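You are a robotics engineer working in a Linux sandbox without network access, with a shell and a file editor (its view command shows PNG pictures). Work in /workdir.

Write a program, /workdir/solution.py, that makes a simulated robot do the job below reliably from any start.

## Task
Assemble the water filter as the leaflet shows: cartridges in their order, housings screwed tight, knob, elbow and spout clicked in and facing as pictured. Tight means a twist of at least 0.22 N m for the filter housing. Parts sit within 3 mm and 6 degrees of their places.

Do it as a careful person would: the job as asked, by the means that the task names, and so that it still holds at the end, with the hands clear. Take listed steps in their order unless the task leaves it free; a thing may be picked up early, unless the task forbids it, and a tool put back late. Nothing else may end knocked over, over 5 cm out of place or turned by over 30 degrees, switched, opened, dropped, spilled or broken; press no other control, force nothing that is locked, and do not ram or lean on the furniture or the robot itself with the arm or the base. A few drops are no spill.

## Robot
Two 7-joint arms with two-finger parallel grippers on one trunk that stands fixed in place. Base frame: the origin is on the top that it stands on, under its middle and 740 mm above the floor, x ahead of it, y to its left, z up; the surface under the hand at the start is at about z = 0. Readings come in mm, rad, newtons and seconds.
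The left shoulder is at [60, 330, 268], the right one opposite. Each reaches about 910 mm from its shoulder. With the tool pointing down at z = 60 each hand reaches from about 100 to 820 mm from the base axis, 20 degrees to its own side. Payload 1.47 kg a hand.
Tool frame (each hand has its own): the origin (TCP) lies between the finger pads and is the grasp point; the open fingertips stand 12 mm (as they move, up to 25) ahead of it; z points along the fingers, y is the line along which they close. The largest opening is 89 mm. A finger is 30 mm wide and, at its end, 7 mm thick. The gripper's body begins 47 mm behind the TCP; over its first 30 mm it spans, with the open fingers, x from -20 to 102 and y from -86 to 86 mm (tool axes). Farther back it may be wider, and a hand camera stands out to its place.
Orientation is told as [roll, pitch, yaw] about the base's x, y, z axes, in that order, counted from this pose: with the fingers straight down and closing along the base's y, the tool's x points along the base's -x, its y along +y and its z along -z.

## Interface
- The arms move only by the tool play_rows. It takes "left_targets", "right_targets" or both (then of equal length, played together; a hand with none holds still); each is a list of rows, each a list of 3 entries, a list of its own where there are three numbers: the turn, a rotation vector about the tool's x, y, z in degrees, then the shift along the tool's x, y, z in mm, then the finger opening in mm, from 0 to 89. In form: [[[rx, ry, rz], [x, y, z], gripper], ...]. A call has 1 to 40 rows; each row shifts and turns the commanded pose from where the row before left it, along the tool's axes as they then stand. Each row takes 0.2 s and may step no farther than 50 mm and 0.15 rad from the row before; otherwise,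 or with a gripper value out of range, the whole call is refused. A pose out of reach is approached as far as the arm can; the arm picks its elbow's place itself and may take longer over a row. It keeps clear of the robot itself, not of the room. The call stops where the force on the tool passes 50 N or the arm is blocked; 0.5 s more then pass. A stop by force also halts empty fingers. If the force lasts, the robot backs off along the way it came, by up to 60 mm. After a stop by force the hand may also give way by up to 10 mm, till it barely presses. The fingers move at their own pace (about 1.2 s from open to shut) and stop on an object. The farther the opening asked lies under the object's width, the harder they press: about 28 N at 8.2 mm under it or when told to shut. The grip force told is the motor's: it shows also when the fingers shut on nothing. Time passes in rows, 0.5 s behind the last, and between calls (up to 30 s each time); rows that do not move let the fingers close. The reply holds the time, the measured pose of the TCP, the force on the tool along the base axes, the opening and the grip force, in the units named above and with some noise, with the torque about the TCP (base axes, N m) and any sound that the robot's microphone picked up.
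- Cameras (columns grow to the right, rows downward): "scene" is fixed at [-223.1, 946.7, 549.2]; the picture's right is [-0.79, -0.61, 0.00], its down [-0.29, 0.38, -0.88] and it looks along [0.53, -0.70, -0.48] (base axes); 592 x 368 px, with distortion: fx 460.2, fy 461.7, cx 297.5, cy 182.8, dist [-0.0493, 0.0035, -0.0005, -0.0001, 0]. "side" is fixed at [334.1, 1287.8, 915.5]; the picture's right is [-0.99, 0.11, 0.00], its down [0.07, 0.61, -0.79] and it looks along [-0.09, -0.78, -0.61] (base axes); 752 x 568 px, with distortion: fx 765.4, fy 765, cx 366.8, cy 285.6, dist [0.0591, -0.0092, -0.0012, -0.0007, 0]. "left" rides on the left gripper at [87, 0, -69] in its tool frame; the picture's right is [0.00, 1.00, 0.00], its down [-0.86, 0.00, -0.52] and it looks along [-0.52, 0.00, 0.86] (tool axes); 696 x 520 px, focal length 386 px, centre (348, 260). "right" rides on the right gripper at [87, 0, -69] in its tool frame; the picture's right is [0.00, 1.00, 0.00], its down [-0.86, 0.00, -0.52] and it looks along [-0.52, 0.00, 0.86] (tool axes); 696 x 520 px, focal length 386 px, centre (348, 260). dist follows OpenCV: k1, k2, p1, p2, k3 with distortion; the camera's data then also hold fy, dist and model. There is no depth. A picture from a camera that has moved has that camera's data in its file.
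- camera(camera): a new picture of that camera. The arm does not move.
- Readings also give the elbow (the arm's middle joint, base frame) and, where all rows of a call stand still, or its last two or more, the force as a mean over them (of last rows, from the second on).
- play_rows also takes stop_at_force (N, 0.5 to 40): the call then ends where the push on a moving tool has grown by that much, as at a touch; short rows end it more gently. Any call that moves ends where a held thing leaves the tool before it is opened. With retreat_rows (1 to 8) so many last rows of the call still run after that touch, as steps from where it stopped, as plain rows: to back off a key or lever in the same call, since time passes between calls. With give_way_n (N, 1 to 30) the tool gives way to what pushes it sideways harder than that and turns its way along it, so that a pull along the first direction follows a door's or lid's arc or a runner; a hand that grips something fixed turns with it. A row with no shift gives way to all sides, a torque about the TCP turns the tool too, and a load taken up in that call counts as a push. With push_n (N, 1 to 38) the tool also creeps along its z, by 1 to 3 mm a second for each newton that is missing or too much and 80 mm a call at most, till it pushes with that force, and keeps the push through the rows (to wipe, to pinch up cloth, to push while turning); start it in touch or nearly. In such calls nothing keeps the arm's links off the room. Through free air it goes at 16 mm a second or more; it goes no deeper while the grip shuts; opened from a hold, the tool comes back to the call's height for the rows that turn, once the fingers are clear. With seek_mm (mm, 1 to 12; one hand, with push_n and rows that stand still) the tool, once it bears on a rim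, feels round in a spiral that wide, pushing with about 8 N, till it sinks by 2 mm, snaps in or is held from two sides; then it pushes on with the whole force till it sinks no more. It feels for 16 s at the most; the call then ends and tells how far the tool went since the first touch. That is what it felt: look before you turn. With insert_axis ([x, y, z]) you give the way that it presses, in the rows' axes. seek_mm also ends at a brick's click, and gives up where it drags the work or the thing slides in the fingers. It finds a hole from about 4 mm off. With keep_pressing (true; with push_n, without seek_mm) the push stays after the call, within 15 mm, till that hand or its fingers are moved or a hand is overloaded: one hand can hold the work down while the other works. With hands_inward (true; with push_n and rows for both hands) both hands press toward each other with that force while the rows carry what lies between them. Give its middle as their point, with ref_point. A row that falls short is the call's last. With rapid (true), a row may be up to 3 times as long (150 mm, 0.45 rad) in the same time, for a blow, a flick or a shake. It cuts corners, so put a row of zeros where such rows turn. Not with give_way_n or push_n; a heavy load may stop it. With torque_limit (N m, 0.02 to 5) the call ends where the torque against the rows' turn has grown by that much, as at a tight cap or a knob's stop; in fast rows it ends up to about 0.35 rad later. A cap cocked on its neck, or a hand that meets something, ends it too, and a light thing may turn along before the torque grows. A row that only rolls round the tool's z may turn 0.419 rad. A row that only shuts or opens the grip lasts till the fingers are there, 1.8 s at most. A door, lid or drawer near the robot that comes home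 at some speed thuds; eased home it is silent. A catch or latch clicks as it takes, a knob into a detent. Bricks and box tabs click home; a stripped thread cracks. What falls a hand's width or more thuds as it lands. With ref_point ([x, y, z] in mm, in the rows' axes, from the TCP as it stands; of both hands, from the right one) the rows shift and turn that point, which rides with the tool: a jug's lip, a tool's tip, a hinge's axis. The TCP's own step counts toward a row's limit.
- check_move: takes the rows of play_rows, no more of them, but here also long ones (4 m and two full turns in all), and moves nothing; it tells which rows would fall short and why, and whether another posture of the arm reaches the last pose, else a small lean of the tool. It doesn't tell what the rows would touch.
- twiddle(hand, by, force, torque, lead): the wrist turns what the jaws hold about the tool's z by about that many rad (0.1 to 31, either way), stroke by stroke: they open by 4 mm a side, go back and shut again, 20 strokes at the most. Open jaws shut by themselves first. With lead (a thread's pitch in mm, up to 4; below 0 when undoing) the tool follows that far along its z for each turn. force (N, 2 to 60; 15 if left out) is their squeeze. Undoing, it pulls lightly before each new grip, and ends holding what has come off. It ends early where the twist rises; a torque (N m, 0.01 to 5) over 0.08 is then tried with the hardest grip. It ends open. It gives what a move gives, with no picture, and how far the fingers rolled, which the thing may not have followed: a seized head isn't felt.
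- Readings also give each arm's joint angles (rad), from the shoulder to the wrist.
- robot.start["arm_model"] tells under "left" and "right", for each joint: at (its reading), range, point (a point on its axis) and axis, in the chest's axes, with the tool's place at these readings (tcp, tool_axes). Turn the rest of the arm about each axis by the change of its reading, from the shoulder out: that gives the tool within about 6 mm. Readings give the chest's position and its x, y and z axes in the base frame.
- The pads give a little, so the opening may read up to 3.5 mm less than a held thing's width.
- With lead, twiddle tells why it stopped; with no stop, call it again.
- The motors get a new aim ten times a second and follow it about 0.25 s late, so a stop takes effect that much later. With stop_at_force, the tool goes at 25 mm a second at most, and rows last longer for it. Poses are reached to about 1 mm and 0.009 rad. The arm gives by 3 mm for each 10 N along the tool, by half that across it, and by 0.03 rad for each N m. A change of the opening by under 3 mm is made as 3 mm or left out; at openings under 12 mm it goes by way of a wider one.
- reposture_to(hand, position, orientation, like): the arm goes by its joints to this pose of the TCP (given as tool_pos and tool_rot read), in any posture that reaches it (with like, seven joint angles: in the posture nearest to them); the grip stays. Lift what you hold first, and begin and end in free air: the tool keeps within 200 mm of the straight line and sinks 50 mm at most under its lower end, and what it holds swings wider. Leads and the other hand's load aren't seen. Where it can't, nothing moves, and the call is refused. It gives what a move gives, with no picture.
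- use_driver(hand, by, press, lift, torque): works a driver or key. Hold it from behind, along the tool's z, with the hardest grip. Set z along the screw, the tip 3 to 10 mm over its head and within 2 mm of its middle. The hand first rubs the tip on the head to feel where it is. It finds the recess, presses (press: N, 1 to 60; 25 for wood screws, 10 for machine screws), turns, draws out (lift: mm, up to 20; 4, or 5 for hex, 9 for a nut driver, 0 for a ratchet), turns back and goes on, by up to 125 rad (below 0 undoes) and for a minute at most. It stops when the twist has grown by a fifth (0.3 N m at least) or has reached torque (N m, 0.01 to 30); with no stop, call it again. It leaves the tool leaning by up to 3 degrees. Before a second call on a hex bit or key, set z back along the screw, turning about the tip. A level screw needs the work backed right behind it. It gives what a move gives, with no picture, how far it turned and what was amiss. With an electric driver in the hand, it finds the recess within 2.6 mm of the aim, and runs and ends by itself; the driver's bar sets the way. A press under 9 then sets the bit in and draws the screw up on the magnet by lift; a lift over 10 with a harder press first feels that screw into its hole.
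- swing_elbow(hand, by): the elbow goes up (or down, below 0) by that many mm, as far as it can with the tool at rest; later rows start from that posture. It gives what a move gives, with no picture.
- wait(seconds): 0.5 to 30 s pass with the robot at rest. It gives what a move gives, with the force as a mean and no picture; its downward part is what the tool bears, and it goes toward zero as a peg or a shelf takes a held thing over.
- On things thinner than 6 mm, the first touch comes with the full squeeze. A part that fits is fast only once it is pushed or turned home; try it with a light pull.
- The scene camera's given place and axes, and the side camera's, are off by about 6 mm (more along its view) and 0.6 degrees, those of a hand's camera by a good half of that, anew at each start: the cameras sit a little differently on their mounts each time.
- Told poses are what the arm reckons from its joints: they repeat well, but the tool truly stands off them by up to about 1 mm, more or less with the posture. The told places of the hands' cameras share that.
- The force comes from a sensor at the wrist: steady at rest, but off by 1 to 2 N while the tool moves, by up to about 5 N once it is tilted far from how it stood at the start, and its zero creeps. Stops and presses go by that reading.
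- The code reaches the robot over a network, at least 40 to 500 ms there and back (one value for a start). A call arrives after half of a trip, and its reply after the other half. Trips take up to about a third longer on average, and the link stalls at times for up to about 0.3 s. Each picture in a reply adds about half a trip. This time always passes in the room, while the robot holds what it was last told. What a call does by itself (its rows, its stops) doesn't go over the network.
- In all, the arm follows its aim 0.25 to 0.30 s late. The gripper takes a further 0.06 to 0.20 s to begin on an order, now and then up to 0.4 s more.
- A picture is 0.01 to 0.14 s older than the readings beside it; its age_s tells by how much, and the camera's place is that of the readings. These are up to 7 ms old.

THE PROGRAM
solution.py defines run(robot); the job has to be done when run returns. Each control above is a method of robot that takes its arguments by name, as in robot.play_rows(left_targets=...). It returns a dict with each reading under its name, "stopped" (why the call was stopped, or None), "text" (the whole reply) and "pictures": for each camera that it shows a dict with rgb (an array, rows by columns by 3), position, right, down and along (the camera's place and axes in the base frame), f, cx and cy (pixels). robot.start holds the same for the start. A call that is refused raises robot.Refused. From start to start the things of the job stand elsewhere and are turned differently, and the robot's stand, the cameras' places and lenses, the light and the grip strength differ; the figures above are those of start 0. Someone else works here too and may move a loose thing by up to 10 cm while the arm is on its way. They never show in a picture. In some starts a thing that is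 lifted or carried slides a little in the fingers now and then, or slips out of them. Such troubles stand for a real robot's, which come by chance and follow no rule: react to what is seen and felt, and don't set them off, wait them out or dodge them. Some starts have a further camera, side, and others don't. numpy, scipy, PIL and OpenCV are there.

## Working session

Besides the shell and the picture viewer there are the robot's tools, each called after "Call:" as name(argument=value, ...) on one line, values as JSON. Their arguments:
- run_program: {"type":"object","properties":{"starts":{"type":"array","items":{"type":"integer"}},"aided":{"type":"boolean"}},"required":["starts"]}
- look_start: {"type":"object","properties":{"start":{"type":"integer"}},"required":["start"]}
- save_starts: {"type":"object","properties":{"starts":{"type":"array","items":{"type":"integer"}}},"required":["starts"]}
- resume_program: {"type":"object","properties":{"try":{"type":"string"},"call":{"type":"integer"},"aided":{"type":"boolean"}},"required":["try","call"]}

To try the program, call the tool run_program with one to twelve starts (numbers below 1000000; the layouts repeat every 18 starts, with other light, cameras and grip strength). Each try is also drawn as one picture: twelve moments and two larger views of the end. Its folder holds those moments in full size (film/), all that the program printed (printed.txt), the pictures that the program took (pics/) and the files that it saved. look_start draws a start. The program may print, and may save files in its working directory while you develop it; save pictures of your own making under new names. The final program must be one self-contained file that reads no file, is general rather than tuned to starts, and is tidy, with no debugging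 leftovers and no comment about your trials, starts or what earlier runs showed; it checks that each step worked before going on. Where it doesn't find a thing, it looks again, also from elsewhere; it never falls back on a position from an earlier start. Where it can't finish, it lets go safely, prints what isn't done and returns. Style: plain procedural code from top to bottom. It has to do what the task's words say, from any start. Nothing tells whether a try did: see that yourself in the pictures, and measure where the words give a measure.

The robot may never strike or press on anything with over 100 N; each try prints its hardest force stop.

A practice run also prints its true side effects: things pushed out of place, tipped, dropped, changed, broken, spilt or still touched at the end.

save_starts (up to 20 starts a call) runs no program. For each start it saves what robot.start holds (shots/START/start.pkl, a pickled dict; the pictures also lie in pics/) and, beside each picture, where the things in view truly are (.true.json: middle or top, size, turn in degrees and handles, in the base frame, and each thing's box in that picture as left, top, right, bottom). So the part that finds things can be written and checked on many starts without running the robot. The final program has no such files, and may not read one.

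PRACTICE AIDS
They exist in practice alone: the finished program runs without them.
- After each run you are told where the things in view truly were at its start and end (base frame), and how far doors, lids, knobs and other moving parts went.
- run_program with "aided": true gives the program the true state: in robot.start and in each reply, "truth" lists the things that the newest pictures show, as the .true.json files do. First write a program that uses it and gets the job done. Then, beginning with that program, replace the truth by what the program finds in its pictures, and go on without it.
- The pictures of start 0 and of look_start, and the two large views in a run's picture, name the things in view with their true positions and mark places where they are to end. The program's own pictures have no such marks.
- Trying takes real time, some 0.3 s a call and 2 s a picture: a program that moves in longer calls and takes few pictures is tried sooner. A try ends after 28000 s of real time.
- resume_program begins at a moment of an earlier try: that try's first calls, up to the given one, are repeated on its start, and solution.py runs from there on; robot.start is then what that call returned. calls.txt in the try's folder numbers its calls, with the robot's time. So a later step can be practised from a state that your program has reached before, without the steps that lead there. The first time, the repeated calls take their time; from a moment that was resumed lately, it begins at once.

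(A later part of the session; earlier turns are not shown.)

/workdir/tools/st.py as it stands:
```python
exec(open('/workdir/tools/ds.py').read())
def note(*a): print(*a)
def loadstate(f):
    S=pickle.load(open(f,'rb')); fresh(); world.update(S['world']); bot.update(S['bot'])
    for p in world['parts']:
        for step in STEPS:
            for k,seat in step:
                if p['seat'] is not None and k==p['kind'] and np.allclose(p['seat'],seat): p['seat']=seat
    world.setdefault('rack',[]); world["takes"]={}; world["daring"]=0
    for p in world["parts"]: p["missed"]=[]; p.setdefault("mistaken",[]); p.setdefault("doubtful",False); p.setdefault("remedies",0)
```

```bash
cd /workdir; cat src/a_head.py src/b_arm.py
```

```text
"""Assembles the water filter as its leaflet shows. Lengths are in mm, angles in degrees (joints in rad)."""
import warnings
from itertools import chain, islice, product

import cv2
import numpy as np
from scipy import ndimage
from scipy.spatial.transform import Rotation

cv2.setNumThreads(1)
warnings.filterwarnings("ignore", "Gimbal lock")
HANDS = ("left", "right")
X, Y, Z = np.eye(3)
bot = {}      # the robot, its last readings, the cameras' mounts, what each hand holds
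world = {}    # the base, the parts and everything else that has been seen on the table


class Trouble(Exception):
    """A step did not work out and has to be begun again from a fresh look."""


# ---------------------------------------------------------------- poses

def pose(turn=None, place=(0, 0, 0)):
    T = np.eye(4)
    T[:3, :3] = np.eye(3) if turn is None else turn
    T[:3, 3] = place
    return T


def spin(axis, degrees):
    return Rotation.from_rotvec(np.radians(degrees) * np.asarray(axis, float)).as_matrix()


def inverse(T):
    return pose(T[:3, :3].T, -T[:3, :3].T @ T[:3, 3])


def apply(T, points):
    return np.asarray(points, float) @ T[:3, :3].T + T[:3, 3]


def shifted(T, by):
    return pose(T[:3, :3], T[:3, 3] + by)


def unit(v):
    return v / np.maximum(np.linalg.norm(v, axis=-1, keepdims=True), 1e-9)


def heading(v):
    return np.degrees(np.arctan2(v[1], v[0]))


FINGERS_DOWN = np.diag([-1.0, 1, -1])


def tool_turn(yaw, pitch=0):
    return spin(Z, yaw) @ spin(Y, pitch) @ FINGERS_DOWN


# ---------------------------------------------------------------- the arms

UPPER_ARM, FOREARM, WRIST = np.array([[52.5, 0, 293], [-77.5, 0, 342.5], [-76, 0, 246.7]])
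TOOL_FLIP = np.diag([-1.0, -1, 1])
JOINT_SIGN = {"left": np.array([-1, 1, -1, 1, -1, 1, -1.0]), "right": np.ones(7)}
SIDE = {"left": 1, "right": -1}
JOINT_LOW = np.array([-3.054, -1.5, -3.054, -0.052, -3.054, -1.658, -3.054])
JOINT_HIGH = np.array([3.054, 2.059, 3.054, 3.159, 3.054, 3.106, 3.054])
PARKED = np.array([-0.55, -0.7, 0, 1.8, 0, 2.04, 0])
# Balls that cover the left arm's links (link, x, y, z, radius); the right arm is its mirror image.
LINK_BALLS = np.array([
    [0, 0, 0, -220, 47], [0, 0, 0, -165, 47], [0, 0, 0, -110, 47], [0, 0, 0, -55, 47], [0, 0, 0, 0, 52],
    [0, 0, -45, 0, 52], [1, 0, -90, 0, 50], [1, 0, -90, 55, 48], [1, 0, -90, 110, 50], [1, 0, -45, 110, 50],
    [1, 0, 0, 110, 52], [1, 0, 0, 165, 47], [2, 0, 0, 215, 48], [2, 25, -20, 255, 48], [2, 52, -20, 293, 48],
    [2, 52, 25, 293, 48], [3, 0, 75, 0, 46], [3, -38, 70, 45, 46], [3, -77, 50, 90, 46], [3, -77, 0, 90, 48],
    [3, -77, 0, 140, 45], [4, 0, 0, -155, 45], [4, 0, 25, -115, 42], [4, 0, 60, -80, 40], [4, 0, 62, -40, 40],
    [4, 0, 58, 0, 44], [5, 0, -10, 0, 48], [5, -38, 0, -5, 46], [5, -76, 0, -10, 48], [5, -76, 0, 40, 45]], float)
LINK_OF_BALL = LINK_BALLS[:, 0].astype(int)
# Balls that cover the gripper's body and its camera (x, y, z, radius in the tool frame).
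BODY_BALLS = np.array([
    [0, 0, -165, 42], [0, 42, -165, 16], [0, -42, -165, 16], [0, 16, -132, 40], [0, -16, -132, 40],
    [0, 22, -100, 34], [0, -22, -100, 34], [0, 31, -68, 24], [0, 0, -68, 24], [0, -31, -68, 24],
    [-40, 0, -108, 26], [87, 0, -78, 24], [58, 0, -98, 14]], float)


def fingertip(gap):
    """How far the fingertips stand ahead of the tool's origin."""
    return float(np.interp(gap, [0, 8, 17, 30, 40, 52, 70, 89], [24.6, 25.3, 25.4, 25.1, 24.4, 22.9, 19, 12.3]))


def hand_balls(gap):
    """The gripper at this opening as balls in the tool frame, a small safety margin included."""
    pad = [[x, y, 2, 2] for x in (-15, -7.5, 0, 7.5, 15) for y in (0, 6.5)]
    pad += [[x, y, back, 2.5] for back in (11, 25, 40) for x, y in ((-15, 3), (15, 3), (-8, 13), (8, 13), (0, 0))]
    links = [[x, y, back, 15] for x in (-6, 6) for y, back in ((8, 50), (24, 60), (38, 73))]
    one = np.array(pad + links) * [1, 1, -1, 1] + [0, gap / 2, fingertip(gap), 0]
    return np.vstack([BODY_BALLS + [0, 0, 0, 4], one, one * [1, -1, 1, 1]])


def axis_turns(angle, about):
    i, j = ((0, 1), (2, 0))[about == "y"]
    M = np.zeros(np.shape(angle) + (3, 3))
    M[..., 3 - i - j, 3 - i - j] = 1
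    M[..., i, i] = M[..., j, j] = np.cos(angle)
    M[..., j, i] = np.sin(angle)
    M[..., i, j] = -np.sin(angle)
    return M


def link_frames(hand, q):
    """Axes and origins of the six links and the tool, for each row of joint angles."""
    q = np.atleast_2d(q) * JOINT_SIGN[hand]
    turns = [axis_turns(q[:, 0], "z")]
    for k in range(1, 7):
        turns.append(turns[-1] @ axis_turns(q[:, k], "zy"[k % 2]))
    shoulder = np.broadcast_to(bot["shoulder"][hand], (len(q), 3))
    elbow = shoulder + turns[2] @ UPPER_ARM
    wrist = elbow + turns[3] @ FOREARM
    origins = [shoulder, shoulder, shoulder, elbow, wrist, wrist, wrist + turns[5] @ WRIST]
    return np.stack(turns[:6] + [turns[6] @ TOOL_FLIP], 1), np.stack(origins, 1)


def tool_at(hand, q):
    turns, origins = link_frames(hand, q)
    return pose(turns[0, 6], origins[0, 6])


def arm_balls(hand, q, tool_balls):
    """Centres (posture, ball, xyz) and radii of the balls round the links and then those that ride on the tool."""
    turns, origins = link_frames(hand, q)
    local = LINK_BALLS[:, 1:4] * [1, SIDE[hand], 1]
    links = origins[:, LINK_OF_BALL] + np.einsum("nbij,bj->nbi", turns[:, LINK_OF_BALL], local)
    tool = origins[:, 6:] + tool_balls[:, :3] @ turns[:, 6].transpose(0, 2, 1)
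    return np.concatenate([links, tool], 1), np.r_[LINK_BALLS[:, 4], tool_balls[:, 3]]


def postures(hand, T):
    """Joint angles that reach this tool pose, in closed form for a sweep of the last joint."""
    q7 = np.radians(np.arange(-165, 166, 5.0))
    R6 = T[:3, :3] @ TOOL_FLIP @ axis_turns(-q7, "z")
    span = T[:3, 3] - R6 @ WRIST - bot["shoulder"][hand]
    a, b = np.linalg.norm(UPPER_ARM), np.linalg.norm(FOREARM)
    bend = ((span ** 2).sum(1) - a * a - b * b) / (2 * a * b)
    q4 = np.arctan2(*UPPER_ARM[::2]) - np.arctan2(*FOREARM[::2]) + np.arccos(np.clip(bend, -1, 1))
    in4 = axis_turns(-q4, "y") @ UPPER_ARM + FOREARM
    in6 = np.einsum("nji,nj->ni", R6, span)
    rest = in4[:, 0] ** 2 - in6[:, 1] ** 2
    found = []
    for wrist_side in (1, -1):
        x = wrist_side * np.sqrt(np.maximum(rest, 0))
        q6 = np.arctan2(x, in4[:, 2]) - np.arctan2(in6[:, 0], in6[:, 2])
        q5 = np.arctan2(0, in4[:, 0]) - np.arctan2(in6[:, 1], x)
        M = R6 @ axis_turns(-q6, "y") @ axis_turns(-q5, "z") @ axis_turns(-q4, "y")
        for s in (1, -1):
            q = np.c_[np.arctan2(s * M[:, 1, 2], s * M[:, 0, 2]), s * np.arccos(np.clip(M[:, 2, 2], -1, 1)),
                      np.arctan2(s * M[:, 2, 1], -s * M[:, 2, 0]), q4, q5, q6, q7]
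            q = ((q + np.pi) % (2 * np.pi) - np.pi) * JOINT_SIGN[hand]
            found.append(q[(abs(bend) < 0.985) & (rest > 0) & (joint_room(q) > 0.06)])
    return np.vstack(found)


def joint_room(q):
    return np.minimum(q - JOINT_LOW, JOINT_HIGH - q).min(-1)


def follow(hand, q, goal, margin=0.04):
    """Where the joints go when rows lead the tool straight to the goal, and for which postures that works."""
    q = np.array(np.atleast_2d(q))
    fine = np.ones(len(q), bool)
    for share in (1 / 3, 1 / 2, 1, 1, 1):
        turns, origins = link_frames(hand, q)
        axes = np.stack([turns[:, k, :, 2 - k % 2] for k in range(7)], 1) * JOINT_SIGN[hand][:, None]
        J = np.concatenate([np.cross(axes, origins[:, 6:] - origins), 200 * axes], 2).transpose(0, 2, 1)
        twist = Rotation.from_matrix(goal[..., :3, :3] @ turns[:, 6].transpose(0, 2, 1)).as_rotvec()
        error = np.c_[goal[..., :3, 3] - origins[:, 6], 200 * twist]
        pull = np.linalg.solve(J @ J.transpose(0, 2, 1) + 25 * np.eye(6), share * error[..., None])
        step = (J.transpose(0, 2, 1) @ pull)[..., 0]
        q += step
        fine &= (joint_room(q) > margin) & (abs(step).max(1) < 0.6)
    return q, fine & (abs(error).max(1) < 1)


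# ---------------------------------------------------------------- solids and free space

MAP_CORNER, MAP_SHAPE, FIELD_CELL = np.array([-200, -1000]), (130, 270, 42), 8.0
CRUISE_HEIGHT = 110


def rod(a, b, radius, paint=None, bore=0):
    """A cylinder or tube from a to b, as (pose, half sizes, bore, paint). A block has None for its bore."""
    a, b = np.array(a, float), np.array(b, float)
    z = unit(b - a)
    x = unit(np.cross(Y if abs(z[1]) < 0.9 else X, z))
    half = np.array([radius, radius, np.linalg.norm(b - a) / 2])
    return pose(np.c_[x, np.cross(z, x), z], (a + b) / 2), half, bore, paint


def post(bottom, top, radius, paint=None, bore=0, at=(0, 0)):
    return rod([*at, bottom], [*at, top], radius, paint, bore)


def block(low, high, paint=None):
    low, high = np.array(low, float), np.array(high, float)
    return pose(None, (low + high) / 2), (high - low) / 2, None, paint


def placed(solids, T):
    return [(T @ own, *rest) for own, *rest in solids]


def distance_to(points, solids, limit=60.0):
    """Signed distance from each point to the nearest solid, up to the limit."""
    nearest = np.full(len(points), limit)
    low, high = points.min(0) - limit, points.max(0) + limit
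    for T, half, bore, _ in solids:
        extent = abs(T[:3, :3]) @ half
        if (T[:3, 3] + extent < low).any() or (T[:3, 3] - extent > high).any():
            continue
        local = abs((points - T[:3, 3]) @ T[:3, :3])
        over = local - half
        if bore is not None:
            radius = np.hypot(local[:, 0], local[:, 1])
            over = np.c_[np.maximum(radius - half[0], bore - radius if bore else -np.inf), over[:, 2]]
        gap = np.sqrt((np.maximum(over, 0) ** 2).sum(1)) + np.minimum(over.max(1), 0)
        np.minimum(nearest, gap, out=nearest)
    return nearest


def stand_solids():
    """The robot's mast and the feet of its arms."""
    solids = [post(0, 48, 54), post(0, 85, 30), block([-115, -30, 80], [84, 30, 104]),
              rod([-20, 0, 100], [-180, 0, 1000], 30)]
    for x, y, _ in bot["shoulder"].values():
        solids += [post(0, 14, 64, at=(x, y)), post(0, 190, 46, at=(x, y)), block([x - 90, y - 30, 0], [x, y + 30, 65])]
    return solids


def room_gap(centres, radii, without=None):
    """For each set of balls, its least distance to the table and to all that stands on it, bar one part."""
    points = centres.reshape(-1, 3)
    solids = world["fixed"] + [s for part in world["parts"] if part is not without for s in solids_of(part)]
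    gap = np.minimum(distance_to(points, solids, 90.0), clutter_distance(points))
    gap = np.minimum(gap, np.minimum(points[:, :2] - world["walls"][0], world["walls"][1] - points[:, :2]).min(1))
    return (gap.reshape(centres.shape[:-1]) - radii).min(-1)


def clutter_distance(points):
    cells = (points - [*MAP_CORNER, 0]) / FIELD_CELL - 0.5
    gap = ndimage.map_coordinates(world["field"], cells.T, order=1, mode="nearest")
    return gap + np.maximum(0, points[:, 2] - FIELD_CELL * world["field"].shape[2])


def ball_gap(centres, radii, others, other_radii):
    square = (centres ** 2).sum(-1)[..., None] + (others ** 2).sum(-1)[..., None, :] - 2 * centres @ np.swapaxes(others, -1, -2)
    return (np.sqrt(np.maximum(square, 0)) - radii[:, None] - other_radii).min((-1, -2))


def other_hand(hand):
    return HANDS[1 - HANDS.index(hand)]


def arm_gap(hand, q, tool_balls, other_q, without=None):
    """Spare room of the arm in each posture: from itself, from the other arm and, for its links, from the room."""
    centres, radii = arm_balls(hand, q, tool_balls)
    link = np.r_[LINK_OF_BALL, np.full(len(tool_balls), 6)]
    others, other_radii = arm_balls(other_hand(hand), other_q, hand_balls(89)[::2])
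    gap = ball_gap(centres[:, link > 0], radii[link > 0], others[0], other_radii) - 15
    for far, near, margin in ((link == 6, link <= 2, 20), ((link == 4) | (link == 5), link <= 1, 6),
                              (link == 6, (link == 3) | (np.arange(len(link)) == 21), 0), (link == 3, link == 0, 0)):
        gap = np.minimum(gap, ball_gap(centres[:, far], radii[far], centres[:, near], radii[near]) - margin)
    moving = (link >= 2) & (link <= 5)
    floor = (centres[:, moving, 2] - radii[moving]).min(1)
    return np.minimum(gap, np.minimum(room_gap(centres[:, moving], radii[moving], without), floor) - 15)


def tool_gap(poses, tool_balls, without=None):
    """For each list of poses, the tool's least distance to the table and to all that stands on it, bar one part.

    The berth that the robot gives the feet of its arms counts as taken. Where nothing else helps, margins are used up.
    """
    poses, radii = np.asarray(poses), tool_balls[:, 3]
    centres = poses[..., None, :3, 3] + tool_balls[:, :3] @ np.swapaxes(poses[..., :3, :3], -1, -2)
    floor = (centres[..., 2] - radii).min(-1) + 1
    berth = np.interp(centres[..., 2], [0, 15, 35, 55, 100, 140, 180], [66, 71, 78, 81, 81, 73, 69]) + np.minimum(radii, 0.5 + 0.7 * radii)
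    gap = np.min([np.linalg.norm(centres[..., :2] - shoulder[:2], axis=-1) - berth for shoulder in bot["shoulder"].values()], 0)
    gap = np.minimum(np.where(centres[..., 2] < 300, gap, np.inf).min(-1), room_gap(centres, radii, without))
    return np.where(floor > 0, gap + world["daring"], floor).min(-1)


def reach(hand, ways, tool_balls, without=None):
    """Which of these lists of poses rows can lead the tool through best, as (cost, first joints, number), or None."""
    ways = np.array(ways)
    between = ways[:, 1:].copy()
    between[..., 3] = (ways[:, 1:, :, 3] + ways[:, :-1, :, 3]) / 2
    spare = tool_gap(np.concatenate([ways, between], 1), tool_balls, without)
    found = [(k, postures(hand, ways[k, 0])) for k in np.flatnonzero(spare > 0)]
    if not sum(len(q) for _, q in found):
        return None
    number, q = np.concatenate([np.full(len(q), k) for k, q in found]), np.vstack([q for _, q in found])
    awkward = (0.6 * q[:, 2] ** 2 + 0.3 * q[:, 4] ** 2 + 0.2 * q[:, 0] ** 2 + 6 * np.maximum(0, 0.35 - joint_room(q))
               + 2 * np.maximum(0, 0.35 - abs(q[:, 5])) + 2 * np.maximum(0, 1.4 - q[:, 3])
               + np.maximum(0, 420 - link_frames(hand, q)[1][:, 3, 2]) / 150)
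    tight = np.maximum(0, 14 - spare) / 5 + world["chance"].uniform(0, world["unrest"], len(ways))
    costs = awkward + 0.05 * ((q - joints(hand)) ** 2).sum(1) + tight[number]
    best = None
    for batch in np.array_split(np.argsort(costs), len(q) // 60 + 1)[:12]:
        if best and costs[batch[0]] > best[0] - 0.3:
            break
        gap = arm_gap(hand, q[batch], tool_balls[:len(BODY_BALLS)], PARKED, without)
        batch, gap = batch[gap > 0], gap[gap > 0]
        now, cost = q[batch], costs[batch]
        for step in range(1, ways.shape[1] if len(batch) else 0):
            now, fine = follow(hand, now, ways[number[batch], step])
            gap = np.minimum(gap, arm_gap(hand, now, tool_balls[:len(BODY_BALLS)], PARKED, without))
            cost = np.where(fine & (gap > 0), cost + 3 * np.maximum(0, 0.25 - joint_room(now)), np.inf)
        cost = cost + np.maximum(0, 25 - gap) / 10
        if cost.min(initial=np.inf) < (best[0] if best else np.inf):
            best = cost.min(), q[batch[cost.argmin()]], number[batch[cost.argmin()]]
    return best
```

```bash
cd /workdir; J=/tmp/bash_jobs.1000/94415b392289; P=$(cat $J/pid); ps -ef --forest | tail -12 | cut -c1-200; cat /tmp/before1.txt; echo; cat /tmp/before2.txt; cat tools/t31.py
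```

```text
root       443     1  0 Dec26 ?        00:00:05  \_ line_io_tools/binary_backend --uid 1000 --gid 1000 --startup-timeout 60 --env {"AWS_CA_BUNDLE": "/etc/ssl/certs/ca-certificates.crt", "CLOUDSDK_CORE
agent      444   443  0 Dec26 ?        00:00:00      \_ bash /dev/fd/3
agent    25231   444  0 10:49 ?        00:00:00          \_ bash /dev/fd/3
agent    25232 25231  0 10:49 ?        00:00:00          |   \_ bash /dev/fd/3
agent    25234 25232  0 10:49 ?        00:00:00          |       \_ bash /dev/fd/3
agent    25312   444  0 11:00 ?        00:00:00          \_ bash /dev/fd/3
agent    25313 25312  0 11:00 ?        00:00:00              \_ bash /dev/fd/3
agent    25316 25313  0 11:00 ?        00:00:00                  \_ ps -ef --forest
agent    25317 25313  0 11:00 ?        00:00:00                  \_ tail -12
agent    25318 25313  0 11:00 ?        00:00:00                  \_ cut -c1-200
90 state 62s LEFT [] cap l 30>30 c11 | housi*T l 1>90 c7 | housi*T l 44>45 c12 | housi*T r 14>75 c10 | elbow*S l 15>75 c21 | elbow l 0>0 c11
no hand can get at the elbow
no hand can get at the elbow
92 state 95s LEFT ['elbow'] cap l 15>15 c12 | LOOK | housi*T r 44>45 c8 | LOOK | housi*T l 0>90 c12 | housi*T r 31>30 c11 | LOOKROUND | LOOK
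95 state 72s LEFT [] LOOK | LOOK | LOOK | LOOK | housi*T l 2>0 c17 | LOOK | LOOK | knob l 15>15 c15 | elbow*S l 0>90 c22 | elbow l 0>0 c10
97 state 208s LEFT [] housi*T l 15>15 c11 | housi*T l 30>30 c8 | elbow*S l 15>75 c13

no hand can get at the elbow
no hand can get at the elbow
101 state 55s LEFT ['elbow'] housi*T l 14>75 c7 | LOOKROUND | LOOK
missing housing
missing housing
102 state 18s LEFT ['housing', 'knob', 'cup'] LOOK | LOOK
103 state 52s LEFT [] ring l 0>0 c12 | housi*T l 30>60 c14 | housi*T r 15>75 c17 | elbow*S l 15>75 c21 | elbow l 0>0 c14
104 state 58s LEFT [] housi*T l 44>45 c8 | housi*T r 60>30 c9 | elbow*T r 0>0 c12 | elbow*S l 15>75 c11
106 state 71s LEFT [] ring l 0>0 c8 | LOOK | LOOK | LOOK | LOOK | LOOK | housi*T l 40>45 c9 | LOOK | housi*T r 0>90 c12 | elbow*T r 15>15 c29 | elbow*S l 15>75 c14
107 state 68s LEFT [] housi*T l 15>75 c8 | housi*T l 14>75 c10 | housi*T r 30>30 c14 | elbow*S l 15>75 c15
# offline planning of whole layouts
exec(open('/workdir/tools/st.py').read())
import re
def note(*a): pass
OUT=[]
def carry_out(part,seat,plan):
    part['moves']+=1; w,l=plan["take"][2][1],plan["leave"][2][1]
    s='%s%s %s %.0f>%.0f c%.0f'%(part['kind'].replace(' cartridge','')[:5],{'seat':'','table':'*T','socket':'*S'}[plan['end']],plan['hand'][0],*(np.degrees(np.arccos(np.clip(-x[2,2],-1,1))) for x in (w,l)),plan['cost'])
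    if plan['cost']>7 or plan['end']=='table' and part['kind']!='housing' or '-v' in sys.argv: OUT.append(s)
    part['pose']=plan['leave'][3]
    if plan['end']=='seat': part['seat']=seat; part['pose']=world['base']['pose']@seat
class Drawn(Exception): pass
def finger_work(ways,gap,part):
    if any(reach(h,ways,hand_balls(gap),part) for h in HANDS): raise Drawn
_draw=draw_ring
def draw_ring(part,by):
    try: return _draw(part,by)
    except Drawn: OUT.append('DRAW %s'%by.round()); part['pose']=shifted(part['pose'],by); return True
def catch_up(): pass
def recover(h): pass
def look_round(p): OUT.append('LOOKROUND')
def look_closely(p): OUT.append("LOOK")
def find_missing(k): raise Trouble('missing '+k)
MOST_TROUBLES=1
for s in map(int,[a for a in sys.argv[1:] if a!='-v']):
    ds=[d for d in sorted(glob.glob('/workdir/runs/0[2-9]*_start%d'%s)) if glob.glob(d+'/state_*') and 'calibrated' in open(d+'/printed.txt').read()]
    if ds:
        loadstate(min(glob.glob(ds[-1]+'/state_*'),key=lambda f:int(re.findall(r'state_(\d+)',f)[0])))
        world['rack']=[centre_of(p) for p in world['parts'] if p['kind']=='ring' and p['pose'] is not None]
    else:
        fresh(); T={}
        for f in glob.glob(f'/workdir/shots/{s}/pics/*.true.json'):
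            J=json.load(open(f)); J=J if isinstance(J,list) else J.get('things',J.get('truth'))
            for t in J: T[t['name'],tuple(np.round(np.array(t['centre'])/5))]=t
        for t in T.values(): world['parts'].append(dict(kind=KIND[t['name']],pose=tposes(t)[0],seat=None,last=None,moves=0,missed=[],mistaken=[],doubtful=False,remedies=0))
        world['base']=[p for p in world['parts'] if p['kind']=='base'][0]; world['base']['seat']=np.eye(4); set_heights(np.zeros(MAP_SHAPE[:2])); world['walls']=np.array([[-400,-800],[800,800.]])
        world['parts'].append(dict(kind='knob',pose=pose(None,[600,0,0]),seat=None,last=None,moves=0,missed=[],mistaken=[],doubtful=False,remedies=0))
        world['rack']=[centre_of(p) for p in world['parts'] if p['kind']=='ring']
    world['in doubt']=False
    OUT.clear(); t=time.time(); assemble()
    print(s,'state' if ds else 'truth','%.0fs'%(time.time()-t),'LEFT',[k for k,_ in open_seats(chain(*STEPS))][:3],' | '.join(OUT),flush=True)
    if open_seats(chain(*STEPS)): pickle.dump({'world':{k:v for k,v in world.items() if k!='templates'},'bot':bot},open('/tmp/stuck%d.pkl'%s,'wb'))
```

```bash
cd /workdir; cat src/c_move.py src/d_look.py src/e_fit.py
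```

```text
# ---------------------------------------------------------------- moving

def joints(hand):
    return np.array(bot["reading"][hand + "_joint angles"])


def tool_pose(hand):
    reading = bot["reading"]
    return pose(Rotation.from_euler("xyz", reading[hand + "_tool_rot"]).as_matrix() @ FINGERS_DOWN,
                reading[hand + "_tool_pos"])


def opening(hand):
    return bot["reading"][hand + "_finger_gap"]


def play(hand, rows, **options):
    """Plays (turn, shift) rows at the present opening. Tells whether they ran to their end."""
    rows = [[[float(v) for v in turn], [float(v) for v in shift], float(bot["grip"][hand])] for turn, shift in rows]
    for first in range(0, len(rows), 40):
        bot["reading"] = bot["robot"].play_rows(**{hand + "_targets": rows[first:first + 40]}, **options)
        sounds = " ".join(line for line in bot["reading"]["text"].split("\n") if line.startswith("heard"))
        bot["clicked"] = bot["clicked"] or "snap" in sounds or "click" in sounds
        if bot["reading"]["stopped"] or "out of reach" in bot["reading"]["text"]:
            return False
    return True


def still(count=1):
    return [(np.zeros(3), np.zeros(3))] * count


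def straight_rows(start, goal, step):
    turn = Rotation.from_matrix(start[:3, :3].T @ goal[:3, :3]).as_rotvec()
    shift = start[:3, :3].T @ (goal[:3, 3] - start[:3, 3])
    count = int(max(1, np.ceil(np.linalg.norm(shift) / step), np.ceil(np.linalg.norm(turn) / 0.12)))
    return [(np.degrees(turn / count), Rotation.from_rotvec(-turn * k / count).apply(shift / count)) for k in range(count)]


def move(hand, goal, step=30, touch=None):
    """Moves straight to the goal. With touch (N), ends at that push and tells whether it came."""
    rows = straight_rows(tool_pose(hand), goal, step)
    if play(hand, rows, stop_at_force=touch) if touch else play(hand, rows + still()):
        return False
    reason = bot["reading"]["stopped"] or "out of reach"
    if not touch or "as much as was asked" not in reason:
        raise Trouble(f"the {hand} hand was stopped: {reason}")
    return True


def nudge(hand, by, step=30, touch=None):
    return move(hand, shifted(tool_pose(hand), by), step, touch)


def touch_down(hand, tool, beyond, step, touch):
    """Lowers the tool to this pose and so far beyond it, till it touches. An early touch may be noise, and is tried again."""
    goal = shifted(tool, -beyond * Z)
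    if move(hand, goal, step, touch) and tool_pose(hand)[2, 3] > tool[2, 3] + 2:
        move(hand, goal, step, touch + 1)


def push_down(hand, force, rows, **options):
    play(hand, still(rows), push_n=force, insert_axis=(-tool_pose(hand)[2, :3]).tolist(), **options)


def set_grip(hand, gap):
    if gap != bot["grip"][hand]:
        bot["grip"][hand] = gap
        play(hand, still())


def riding_balls(hand):
    """The gripper and what it holds."""
    balls = hand_balls(opening(hand))
    part = bot["held"][hand]
    return balls if part is None else np.vstack([balls, load_balls(part["kind"], part["in_hand"])])


def posture_gaps(hand, q, balls):
    """For each posture, the spare room of the arm and that of the tool, and the tool's height."""
    centres, radii = arm_balls(hand, q, balls)
    centres, radii = centres[:, len(LINK_BALLS):], radii[len(LINK_BALLS):]
    return np.c_[arm_gap(hand, q, balls, joints(other_hand(hand)), bot["held"][hand]),
                 room_gap(centres, radii, bot["held"][hand]), (centres[..., 2] - radii).min(1)]


def route_to(hand, goal_q):
    """A clear way to a posture, as the postures between which the joints go straight; None if none is found."""
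    ends, balls, chance = np.array([joints(hand), goal_q]), riding_balls(hand), world["chance"]
    end_gaps, end_places = posture_gaps(hand, ends, balls), link_frames(hand, ends)[1][:, 6]

    def clear_up_to(a, b):
        """How far from a toward b there is room to spare. Near the ends, no more room is asked for than there is."""
        q = np.linspace(a, b, 3 + int(abs(b - a).max() / 0.04))
        away = np.linalg.norm(link_frames(hand, q)[1][:, 6:] - end_places, axis=2)
        needed = (end_gaps - 3 + np.maximum(away - 40, 0)[..., None] * [0.03, 0.08, 0.15]).min(1)
        fine = (posture_gaps(hand, q, balls) > np.minimum(needed, [8, 30, CRUISE_HEIGHT + 10])).all(1)
        return b if fine.all() else q[max(fine.argmin() - 2, 0)]

    def grow(tree, aim):
        """Adds to a list of ways one that goes on from the nearest of them toward the aim, and gives it."""
        way = min(tree, key=lambda way: ((way[-1] - aim) ** 2 * [3, 3, 2, 2, 1, 1, 0.3]).sum())
        reached = clear_up_to(way[-1], aim)
        if reached is aim or abs(reached - way[-1]).max() > 0.05:
            tree.append(way + [reached])
            return tree[-1]
        return way

    trees = [[[q]] for q in ends]
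    for turn in range(700):
        side = turn % 2
        if turn == 0:
            aim = goal_q
        elif turn < 7:
            aim = follow(hand, ends[side], shifted(tool_at(hand, ends[side]), 60 * ((turn + 1) // 2) * Z))[0][0]
        else:
            aim = ends[side] + chance.uniform() ** 2 * (ends[1 - side] - ends[side]) + chance.normal(size=7) * chance.uniform(0.1, 0.9)
        if turn and (joint_room(aim) < 0.1 or link_frames(hand, aim)[1][0, 4:, 0].min() < -200):
            continue
        ways = [grow(trees[side], aim)]
        ways.append(grow(trees[1 - side], ways[0][-1]))
        if ways[0][-1] is ways[1][-1]:
            stops, route = ways[side] + ways[1 - side][-2::-1], []
            while len(stops) > 1:
                stops = stops[next(k for k in range(len(stops) - 1, 0, -1) if k == 1 or clear_up_to(stops[0], stops[k]) is stops[k]):]
                route.append(stops[0])
            return route
    return None


def swing(hand, q, goal=None, halvings=2):
    """Goes straight by the joints to this posture, in halves where the tool strays far from a line or the robot refuses.

    Tells whether it got there.
    """
    start = joints(hand)
    places = link_frames(hand, np.linspace(start, q, 9))[1][:, 6]
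    stray = np.linalg.norm(places - np.linspace(places[0], places[-1], 9), axis=1).max()
    if stray > 130 or places[:, 2].min() < min(places[0, 2], places[-1, 2]) - 35:
        return swing(hand, (start + q) / 2) and swing(hand, q, goal)
    goal = tool_at(hand, q) if goal is None else goal
    angles = Rotation.from_matrix(goal[:3, :3] @ FINGERS_DOWN).as_euler("xyz")
    try:
        bot["reading"] = bot["robot"].reposture_to(hand=hand, position=goal[:3, 3].tolist(), orientation=angles.tolist(),
                                                   like=q.tolist())
    except bot["robot"].Refused:
        return halvings > 0 and swing(hand, (start + q) / 2, None, halvings - 1) and swing(hand, q, goal, halvings - 1)
    if bot["reading"]["stopped"]:
        raise Trouble(f"the {hand} arm was stopped: {bot['reading']['stopped']}")
    return abs(joints(hand) - q).max() < 0.4


def travel(hand, q, goal=None):
    """Brings the arm to a posture by a clear way. Tells whether it got there."""
    for attempt in range(4):
        route = route_to(hand, q)
        if route is None:
            return False
        if all(swing(hand, via) for via in route[:-1]) and swing(hand, q, goal):
            return True
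    return False


def is_parked(hand):
    return abs(joints(hand) - PARKED).max() < 0.15


def park(hand):
    return is_parked(hand) or travel(hand, PARKED)


def bring(hand, q, goal):
    """Parks the other arm and brings this one to the goal."""
    if not park(other_hand(hand)) and not (park(hand) and park(other_hand(hand))):
        raise Trouble("the arms are in each other's way")
    return travel(hand, q, goal)


# ---------------------------------------------------------------- looking

CAMERA = pose(Rotation.from_matrix([[0, -0.855, -0.5185], [1, 0, 0], [0, -0.5185, 0.855]]).as_matrix(), [87, 0, -69])


def snap(hand):
    """Takes a picture with a hand's camera and notes how the robot stood."""
    picture = bot["robot"].camera(camera=hand)["pictures"][hand]
    axes = Rotation.from_matrix(np.c_[picture["right"], picture["down"], picture["along"]]).as_matrix()
    return {"hand": hand, "rgb": np.asarray(picture["rgb"]), "told": pose(axes, picture["position"]), "f": picture["f"],
            "centre": np.array([picture["cx"], picture["cy"]]) - 0.5, "tool": tool_pose(hand),
            "joints": {h: joints(h) for h in HANDS}, "gap": opening(hand)}


def look_from(eyes, target, hands=HANDS, rolls=range(0, 360, 45)):
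    """Looks at the target from the first of these places that an empty hand can reach. Gives the view or None."""
    for eye in eyes:
        along = unit(np.asarray(target, float) - eye)
        right = unit(np.cross(X, along))
        goals = [pose(np.c_[right, np.cross(along, right), along] @ spin(Z, roll), eye) @ inverse(CAMERA) for roll in rolls]
        options = []
        for hand in [h for h in hands if bot["held"][h] is None]:
            found = reach(hand, [[goal] for goal in goals], hand_balls(89))
            if found:
                options.append((found[0] + (not is_parked(other_hand(hand))), hand, found[1], goals[found[2]]))
        for _, hand, q, goal in sorted(options, key=lambda option: option[0]):
            if bring(hand, q, goal):
                set_grip(hand, 89)
                play(hand, still())
                return snap(hand)
    return None


def set_heights(heights):
    """Turns a map of heights into the distance from each cell of the space over the table to what stands there."""
    levels = (np.arange(MAP_SHAPE[2]) + 0.5) * FIELD_CELL
    filled = levels < heights[..., None] + FIELD_CELL / 2 * (heights[..., None] > 0)
    world["heights"] = heights
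    world["field"] = (ndimage.distance_transform_edt(~filled) * FIELD_CELL - FIELD_CELL / 2).astype(np.float32)


def map_cells():
    return np.stack(np.meshgrid(*(np.arange(n) + 0.5 for n in MAP_SHAPE[:2]), indexing="ij"), -1) * FIELD_CELL + MAP_CORNER


def unknown_heights():
    x = map_cells()[..., 0]
    return np.select([x < -120, x < 450], [0, 210], 280)


def begin(robot):
    start = robot.start
    bot.update(robot=robot, reading=start, held={h: None for h in HANDS}, grip={h: 89 for h in HANDS},
               mount={h: np.eye(4) for h in HANDS}, cast={}, clicked=False,
               shoulder={h: np.add(start["arm_model"][h]["point"][1], start["chest position"]) for h in HANDS})
    world.update(parts=[], templates={}, chance=np.random.default_rng(0), unrest=0, daring=0, middle=0,
                 fixed=stand_solids(), walls=np.array([[-400.0, -560], [680, 560]]))
    world.update({"in doubt": False, "first views": []})
    set_heights(unknown_heights())


# ---------------------------------------------------------------- fitting shapes to pictures

def camera_pose(view):
    return view["told"] @ bot["mount"][view["hand"]]


def pixels(view, points):
    """Where points, given in the camera's axes, lie in the picture."""
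    return view["f"] * points[..., :2] / np.maximum(points[..., 2:], 1) + view["centre"]


def sample(image, places, order=1):
    return ndimage.map_coordinates(image, [places[..., 1], places[..., 0]], order=order, cval=0)


def clear_of_robot(view):
    """1 for the pixels that no part of the robot covers."""
    if "unmasked" not in view:
        clear = np.ones(view["rgb"].shape[:2], np.uint8)
        to_camera = inverse(camera_pose(view))
        ring = np.array([[np.cos(a), np.sin(a)] for a in np.arange(12) * np.pi / 6])

        def outlines(centres, radii):
            centres = apply(to_camera, centres)
            across = unit(np.cross(centres, Y + 1e-3))
            both = np.stack([across, unit(np.cross(centres, across))], 1)
            return centres[:, None] + (radii[:, None, None] + 1) * (ring @ both)

        shapes = []
        for hand, q in view["joints"].items():
            centres, radii = arm_balls(hand, q, BODY_BALLS[:0] if hand == view["hand"] else hand_balls(89))
            shapes += list(outlines(centres[0], 1.1 * radii))
        for finger in np.split(hand_balls(view["gap"])[len(BODY_BALLS):], 2):
            rims = outlines(apply(view["tool"], finger[:, :3]), finger[:, 3] - 1.5)
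            shapes += [rims[:-6].reshape(-1, 3), rims[-11:].reshape(-1, 3)]
        for shape in shapes:
            if shape[:, 2].min() > 10:
                cv2.fillConvexPoly(clear, cv2.convexHull(pixels(view, shape).round().astype(np.int32)), 0)
        view["unmasked"] = clear
    return view["unmasked"]


def hidden(eye, points, solids, shrink=0.3):
    """Which of the points lie behind one of the solids."""
    behind = np.zeros(len(points), bool)
    for T, half, bore, _ in solids:
        start, way = (eye - T[:3, 3]) @ T[:3, :3], (points - eye) @ T[:3, :3] + 1e-9
        ends = np.sort([(half - shrink - start) / way, (shrink - half - start) / way], axis=0)
        enter, leave = np.maximum(ends[0].max(1), 0), np.minimum(ends[1].min(1), 1)
        if bore is not None and (enter < leave).any():
            square = (way[:, :2] ** 2).sum(1)
            middle = -way[:, :2] @ start[:2] / square
            miss = start[:2] @ start[:2] - middle ** 2 * square
            outer, inner = (np.sqrt(np.maximum(r * r - miss, 0) / square) for r in (half[0] - shrink, bore + shrink))
            enter, leave = np.maximum(enter, middle - outer), np.minimum(leave, middle + outer)
            leave[(middle - inner < enter) & (leave < middle + inner) & (bore > 0)] = 0
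        behind |= (enter < leave) & (half.min() > shrink)
    return behind


def edges_of(solids, eye, spacing):
    """Points along the solids' edges and outlines as seen from the eye, and the edges' directions there."""
    points, along = [np.zeros((0, 3))], [np.zeros((0, 3))]
    for T, half, bore, paint in solids:
        lines = []
        if paint is None:
            continue
        if bore is None:
            for axis, a, b in ((np.roll([1, 0, 0], k), np.roll([0, 1, 0], k), np.roll([0, 0, 1], k)) for k in range(3)):
                lines += [((i * a + j * b) * half, axis * half) for i in (-1, 1) for j in (-1, 1)]
        else:
            for radius in filter(None, (half[0], bore)) if paint != "chrome" else ():
                angles = np.linspace(0, 2 * np.pi, int(np.clip(6.3 * radius / spacing, 10, 64)), endpoint=False)
                circle = np.c_[np.cos(angles), np.sin(angles), 0 * angles]
                for z in (half[2], -half[2])[:1 + (half[2] > 0.5)]:
                    points.append(apply(T, radius * circle + z * Z))
                    along.append(np.cross(Z, circle) @ T[:3, :3].T)
            local = apply(inverse(T), eye)
            if np.hypot(*local[:2]) > 1.2 * half[0]:
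                aside = np.degrees(np.arccos(half[0] / np.hypot(*local[:2])))
                lines += [(spin(Z, heading(local) + s * aside) @ X * half[0], half[2] * Z) for s in (-1, 1)]
        for middle, arm in lines:
            count = int(min(40, 2 * np.linalg.norm(arm) / spacing))
            points.append(apply(T, middle + np.linspace(-1, 1, count + 2)[1:-1, None] * arm))
            along.append(np.tile(unit(T[:3, :3] @ arm), (count, 1)))
    return np.vstack(points), np.vstack(along)


def find_edges(view, solids, T, others, width):
    """Looks for the edges of the solids, posed T in the camera's axes, up to so many pixels across each.

    Gives the points on the solids, the pixels found for them, the directions across and the contrast.
    """
    eye = inverse(T)[:3, 3]
    points, along = edges_of(solids, eye, 3 * np.linalg.norm(eye) / view["f"])
    seen = apply(T, points)
    places = pixels(view, seen)
    across = unit((pixels(view, apply(T, points + 0.1 * along)) - places)[:, ::-1] * [1, -1])
    keep = (seen[:, 2] > 20) & np.all([sample(clear_of_robot(view), places + s * (width + 2) * across, 0) for s in (-1, 0, 1)], 0)
    keep[keep] = ~hidden(eye, points[keep], solids) & ~hidden(camera_pose(view)[:3, 3], apply(camera_pose(view), seen[keep]), others, -1)
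    points, places, across = points[keep], places[keep], across[keep]
    if not keep.any():
        return points, places, across, np.zeros(0)
    if "tone" not in view:
        view["tone"] = cv2.GaussianBlur(np.log(view["rgb"].astype(np.float32) + 25), (0, 0), 0.7)
    steps = np.arange(-width - 1, width + 1.1, 0.5)
    grid = places[:, None, None] + steps[:, None, None] * across[:, None, None] + [[-1], [0], [1]] * (across[:, None, None, ::-1] * [1, -1])
    grid = grid.reshape(len(points), -1, 2).astype(np.float32)
    profile = cv2.remap(view["tone"], grid, None, cv2.INTER_CUBIC).reshape(len(points), -1, 3, 3).mean(2)
    slope = profile[:, 2:] - profile[:, :-2]
    slope = np.sqrt(slope.mean(2) ** 2 + 4 * slope.var(2))
    before, here, after = slope[:, :-2], slope[:, 1:-1], slope[:, 2:]
    peaks = np.where((here >= before) & (here >= after), here, 0)
    rows, best = np.arange(len(points)), (np.sqrt(peaks) * np.exp(-0.7 * (steps[2:-2] / width) ** 2)).argmax(1)
    before, here, after = before[rows, best], here[rows, best], after[rows, best]
    offset = steps[2:-2][best] + np.clip(0.25 * (after - before) / np.maximum(2 * here - before - after, 1e-6), -0.5, 0.5)
    return points, places + offset[:, None] * across, across, peaks[rows, best]


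def fit_edges(views, solids, poses_for, spread, widths, others=()):
    """Finds the values, each about its spread in size, for which poses_for(values) lays the solids on the pictures' edges.

    The search narrows through the widths (mm). Also tells for each point on the solids' edges whether it is borne out.
    """
    values, spread = np.zeros(len(spread)), np.array(spread, float)

    def misses(trial):
        return np.concatenate([((pixels(view, apply(T, points)) - places) * across).sum(1)
                               for view, T, (points, places, across, _) in zip(views, poses_for(trial), found)])

    for width in widths:
        poses = poses_for(values)
        spans = [np.clip(np.round(2 * width * view["f"] / np.linalg.norm(apply(T, solids[0][0][:3, 3]))) / 2, 1.5, 18)
                 for view, T in zip(views, poses)]
        found = [find_edges(view, solids, T, others, span) for view, T, span in zip(views, poses, spans)]
        contrast = np.concatenate([edges[3] for edges in found])
        span = np.repeat(spans, [len(edges[3]) for edges in found])
        start, miss = values, misses(values)
        J = np.array([misses(values + step) - miss for step in np.diag(0.01 * spread)]).T * 100
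        for scale in np.geomspace(span, 0.2 * span + 0.2, 8):
            left = miss + J @ ((values - start) / spread)
            weight = np.clip((contrast - 0.01) / 0.05, 0, 1) / (1 + (left / scale) ** 2) ** 2 / (2 + scale ** 2)
            values = values - spread * np.linalg.solve(J.T * weight @ J + np.eye(len(values)), J.T @ (weight * left) + values / spread)
    return values, (abs(misses(values)) < 0.9) & (contrast > 0.025)


def small_move(values):
    """The pose for a shift (mm) and a rotation vector (degrees)."""
    return pose(Rotation.from_rotvec(np.radians(values[3:6])).as_matrix(), values[:3])


def fit_pose(views, solids, T, spread, widths=(5, 3, 1.5, 0.8, 0.5), others=(), about=None):
    """Refines a pose by a shift and a turn of this spread, in the axes of a frame (the room's, at the thing, if none)."""
    about = pose(None, apply(T, sum(bounds(solids)) / 2)) if about is None else about
    rest, cameras = inverse(about) @ T, [inverse(camera_pose(view)) @ about for view in views]
    values, borne = fit_edges(views, solids, lambda v: [C @ small_move(v) @ rest for C in cameras], spread, widths, others)
    return about @ small_move(values) @ rest, borne
```

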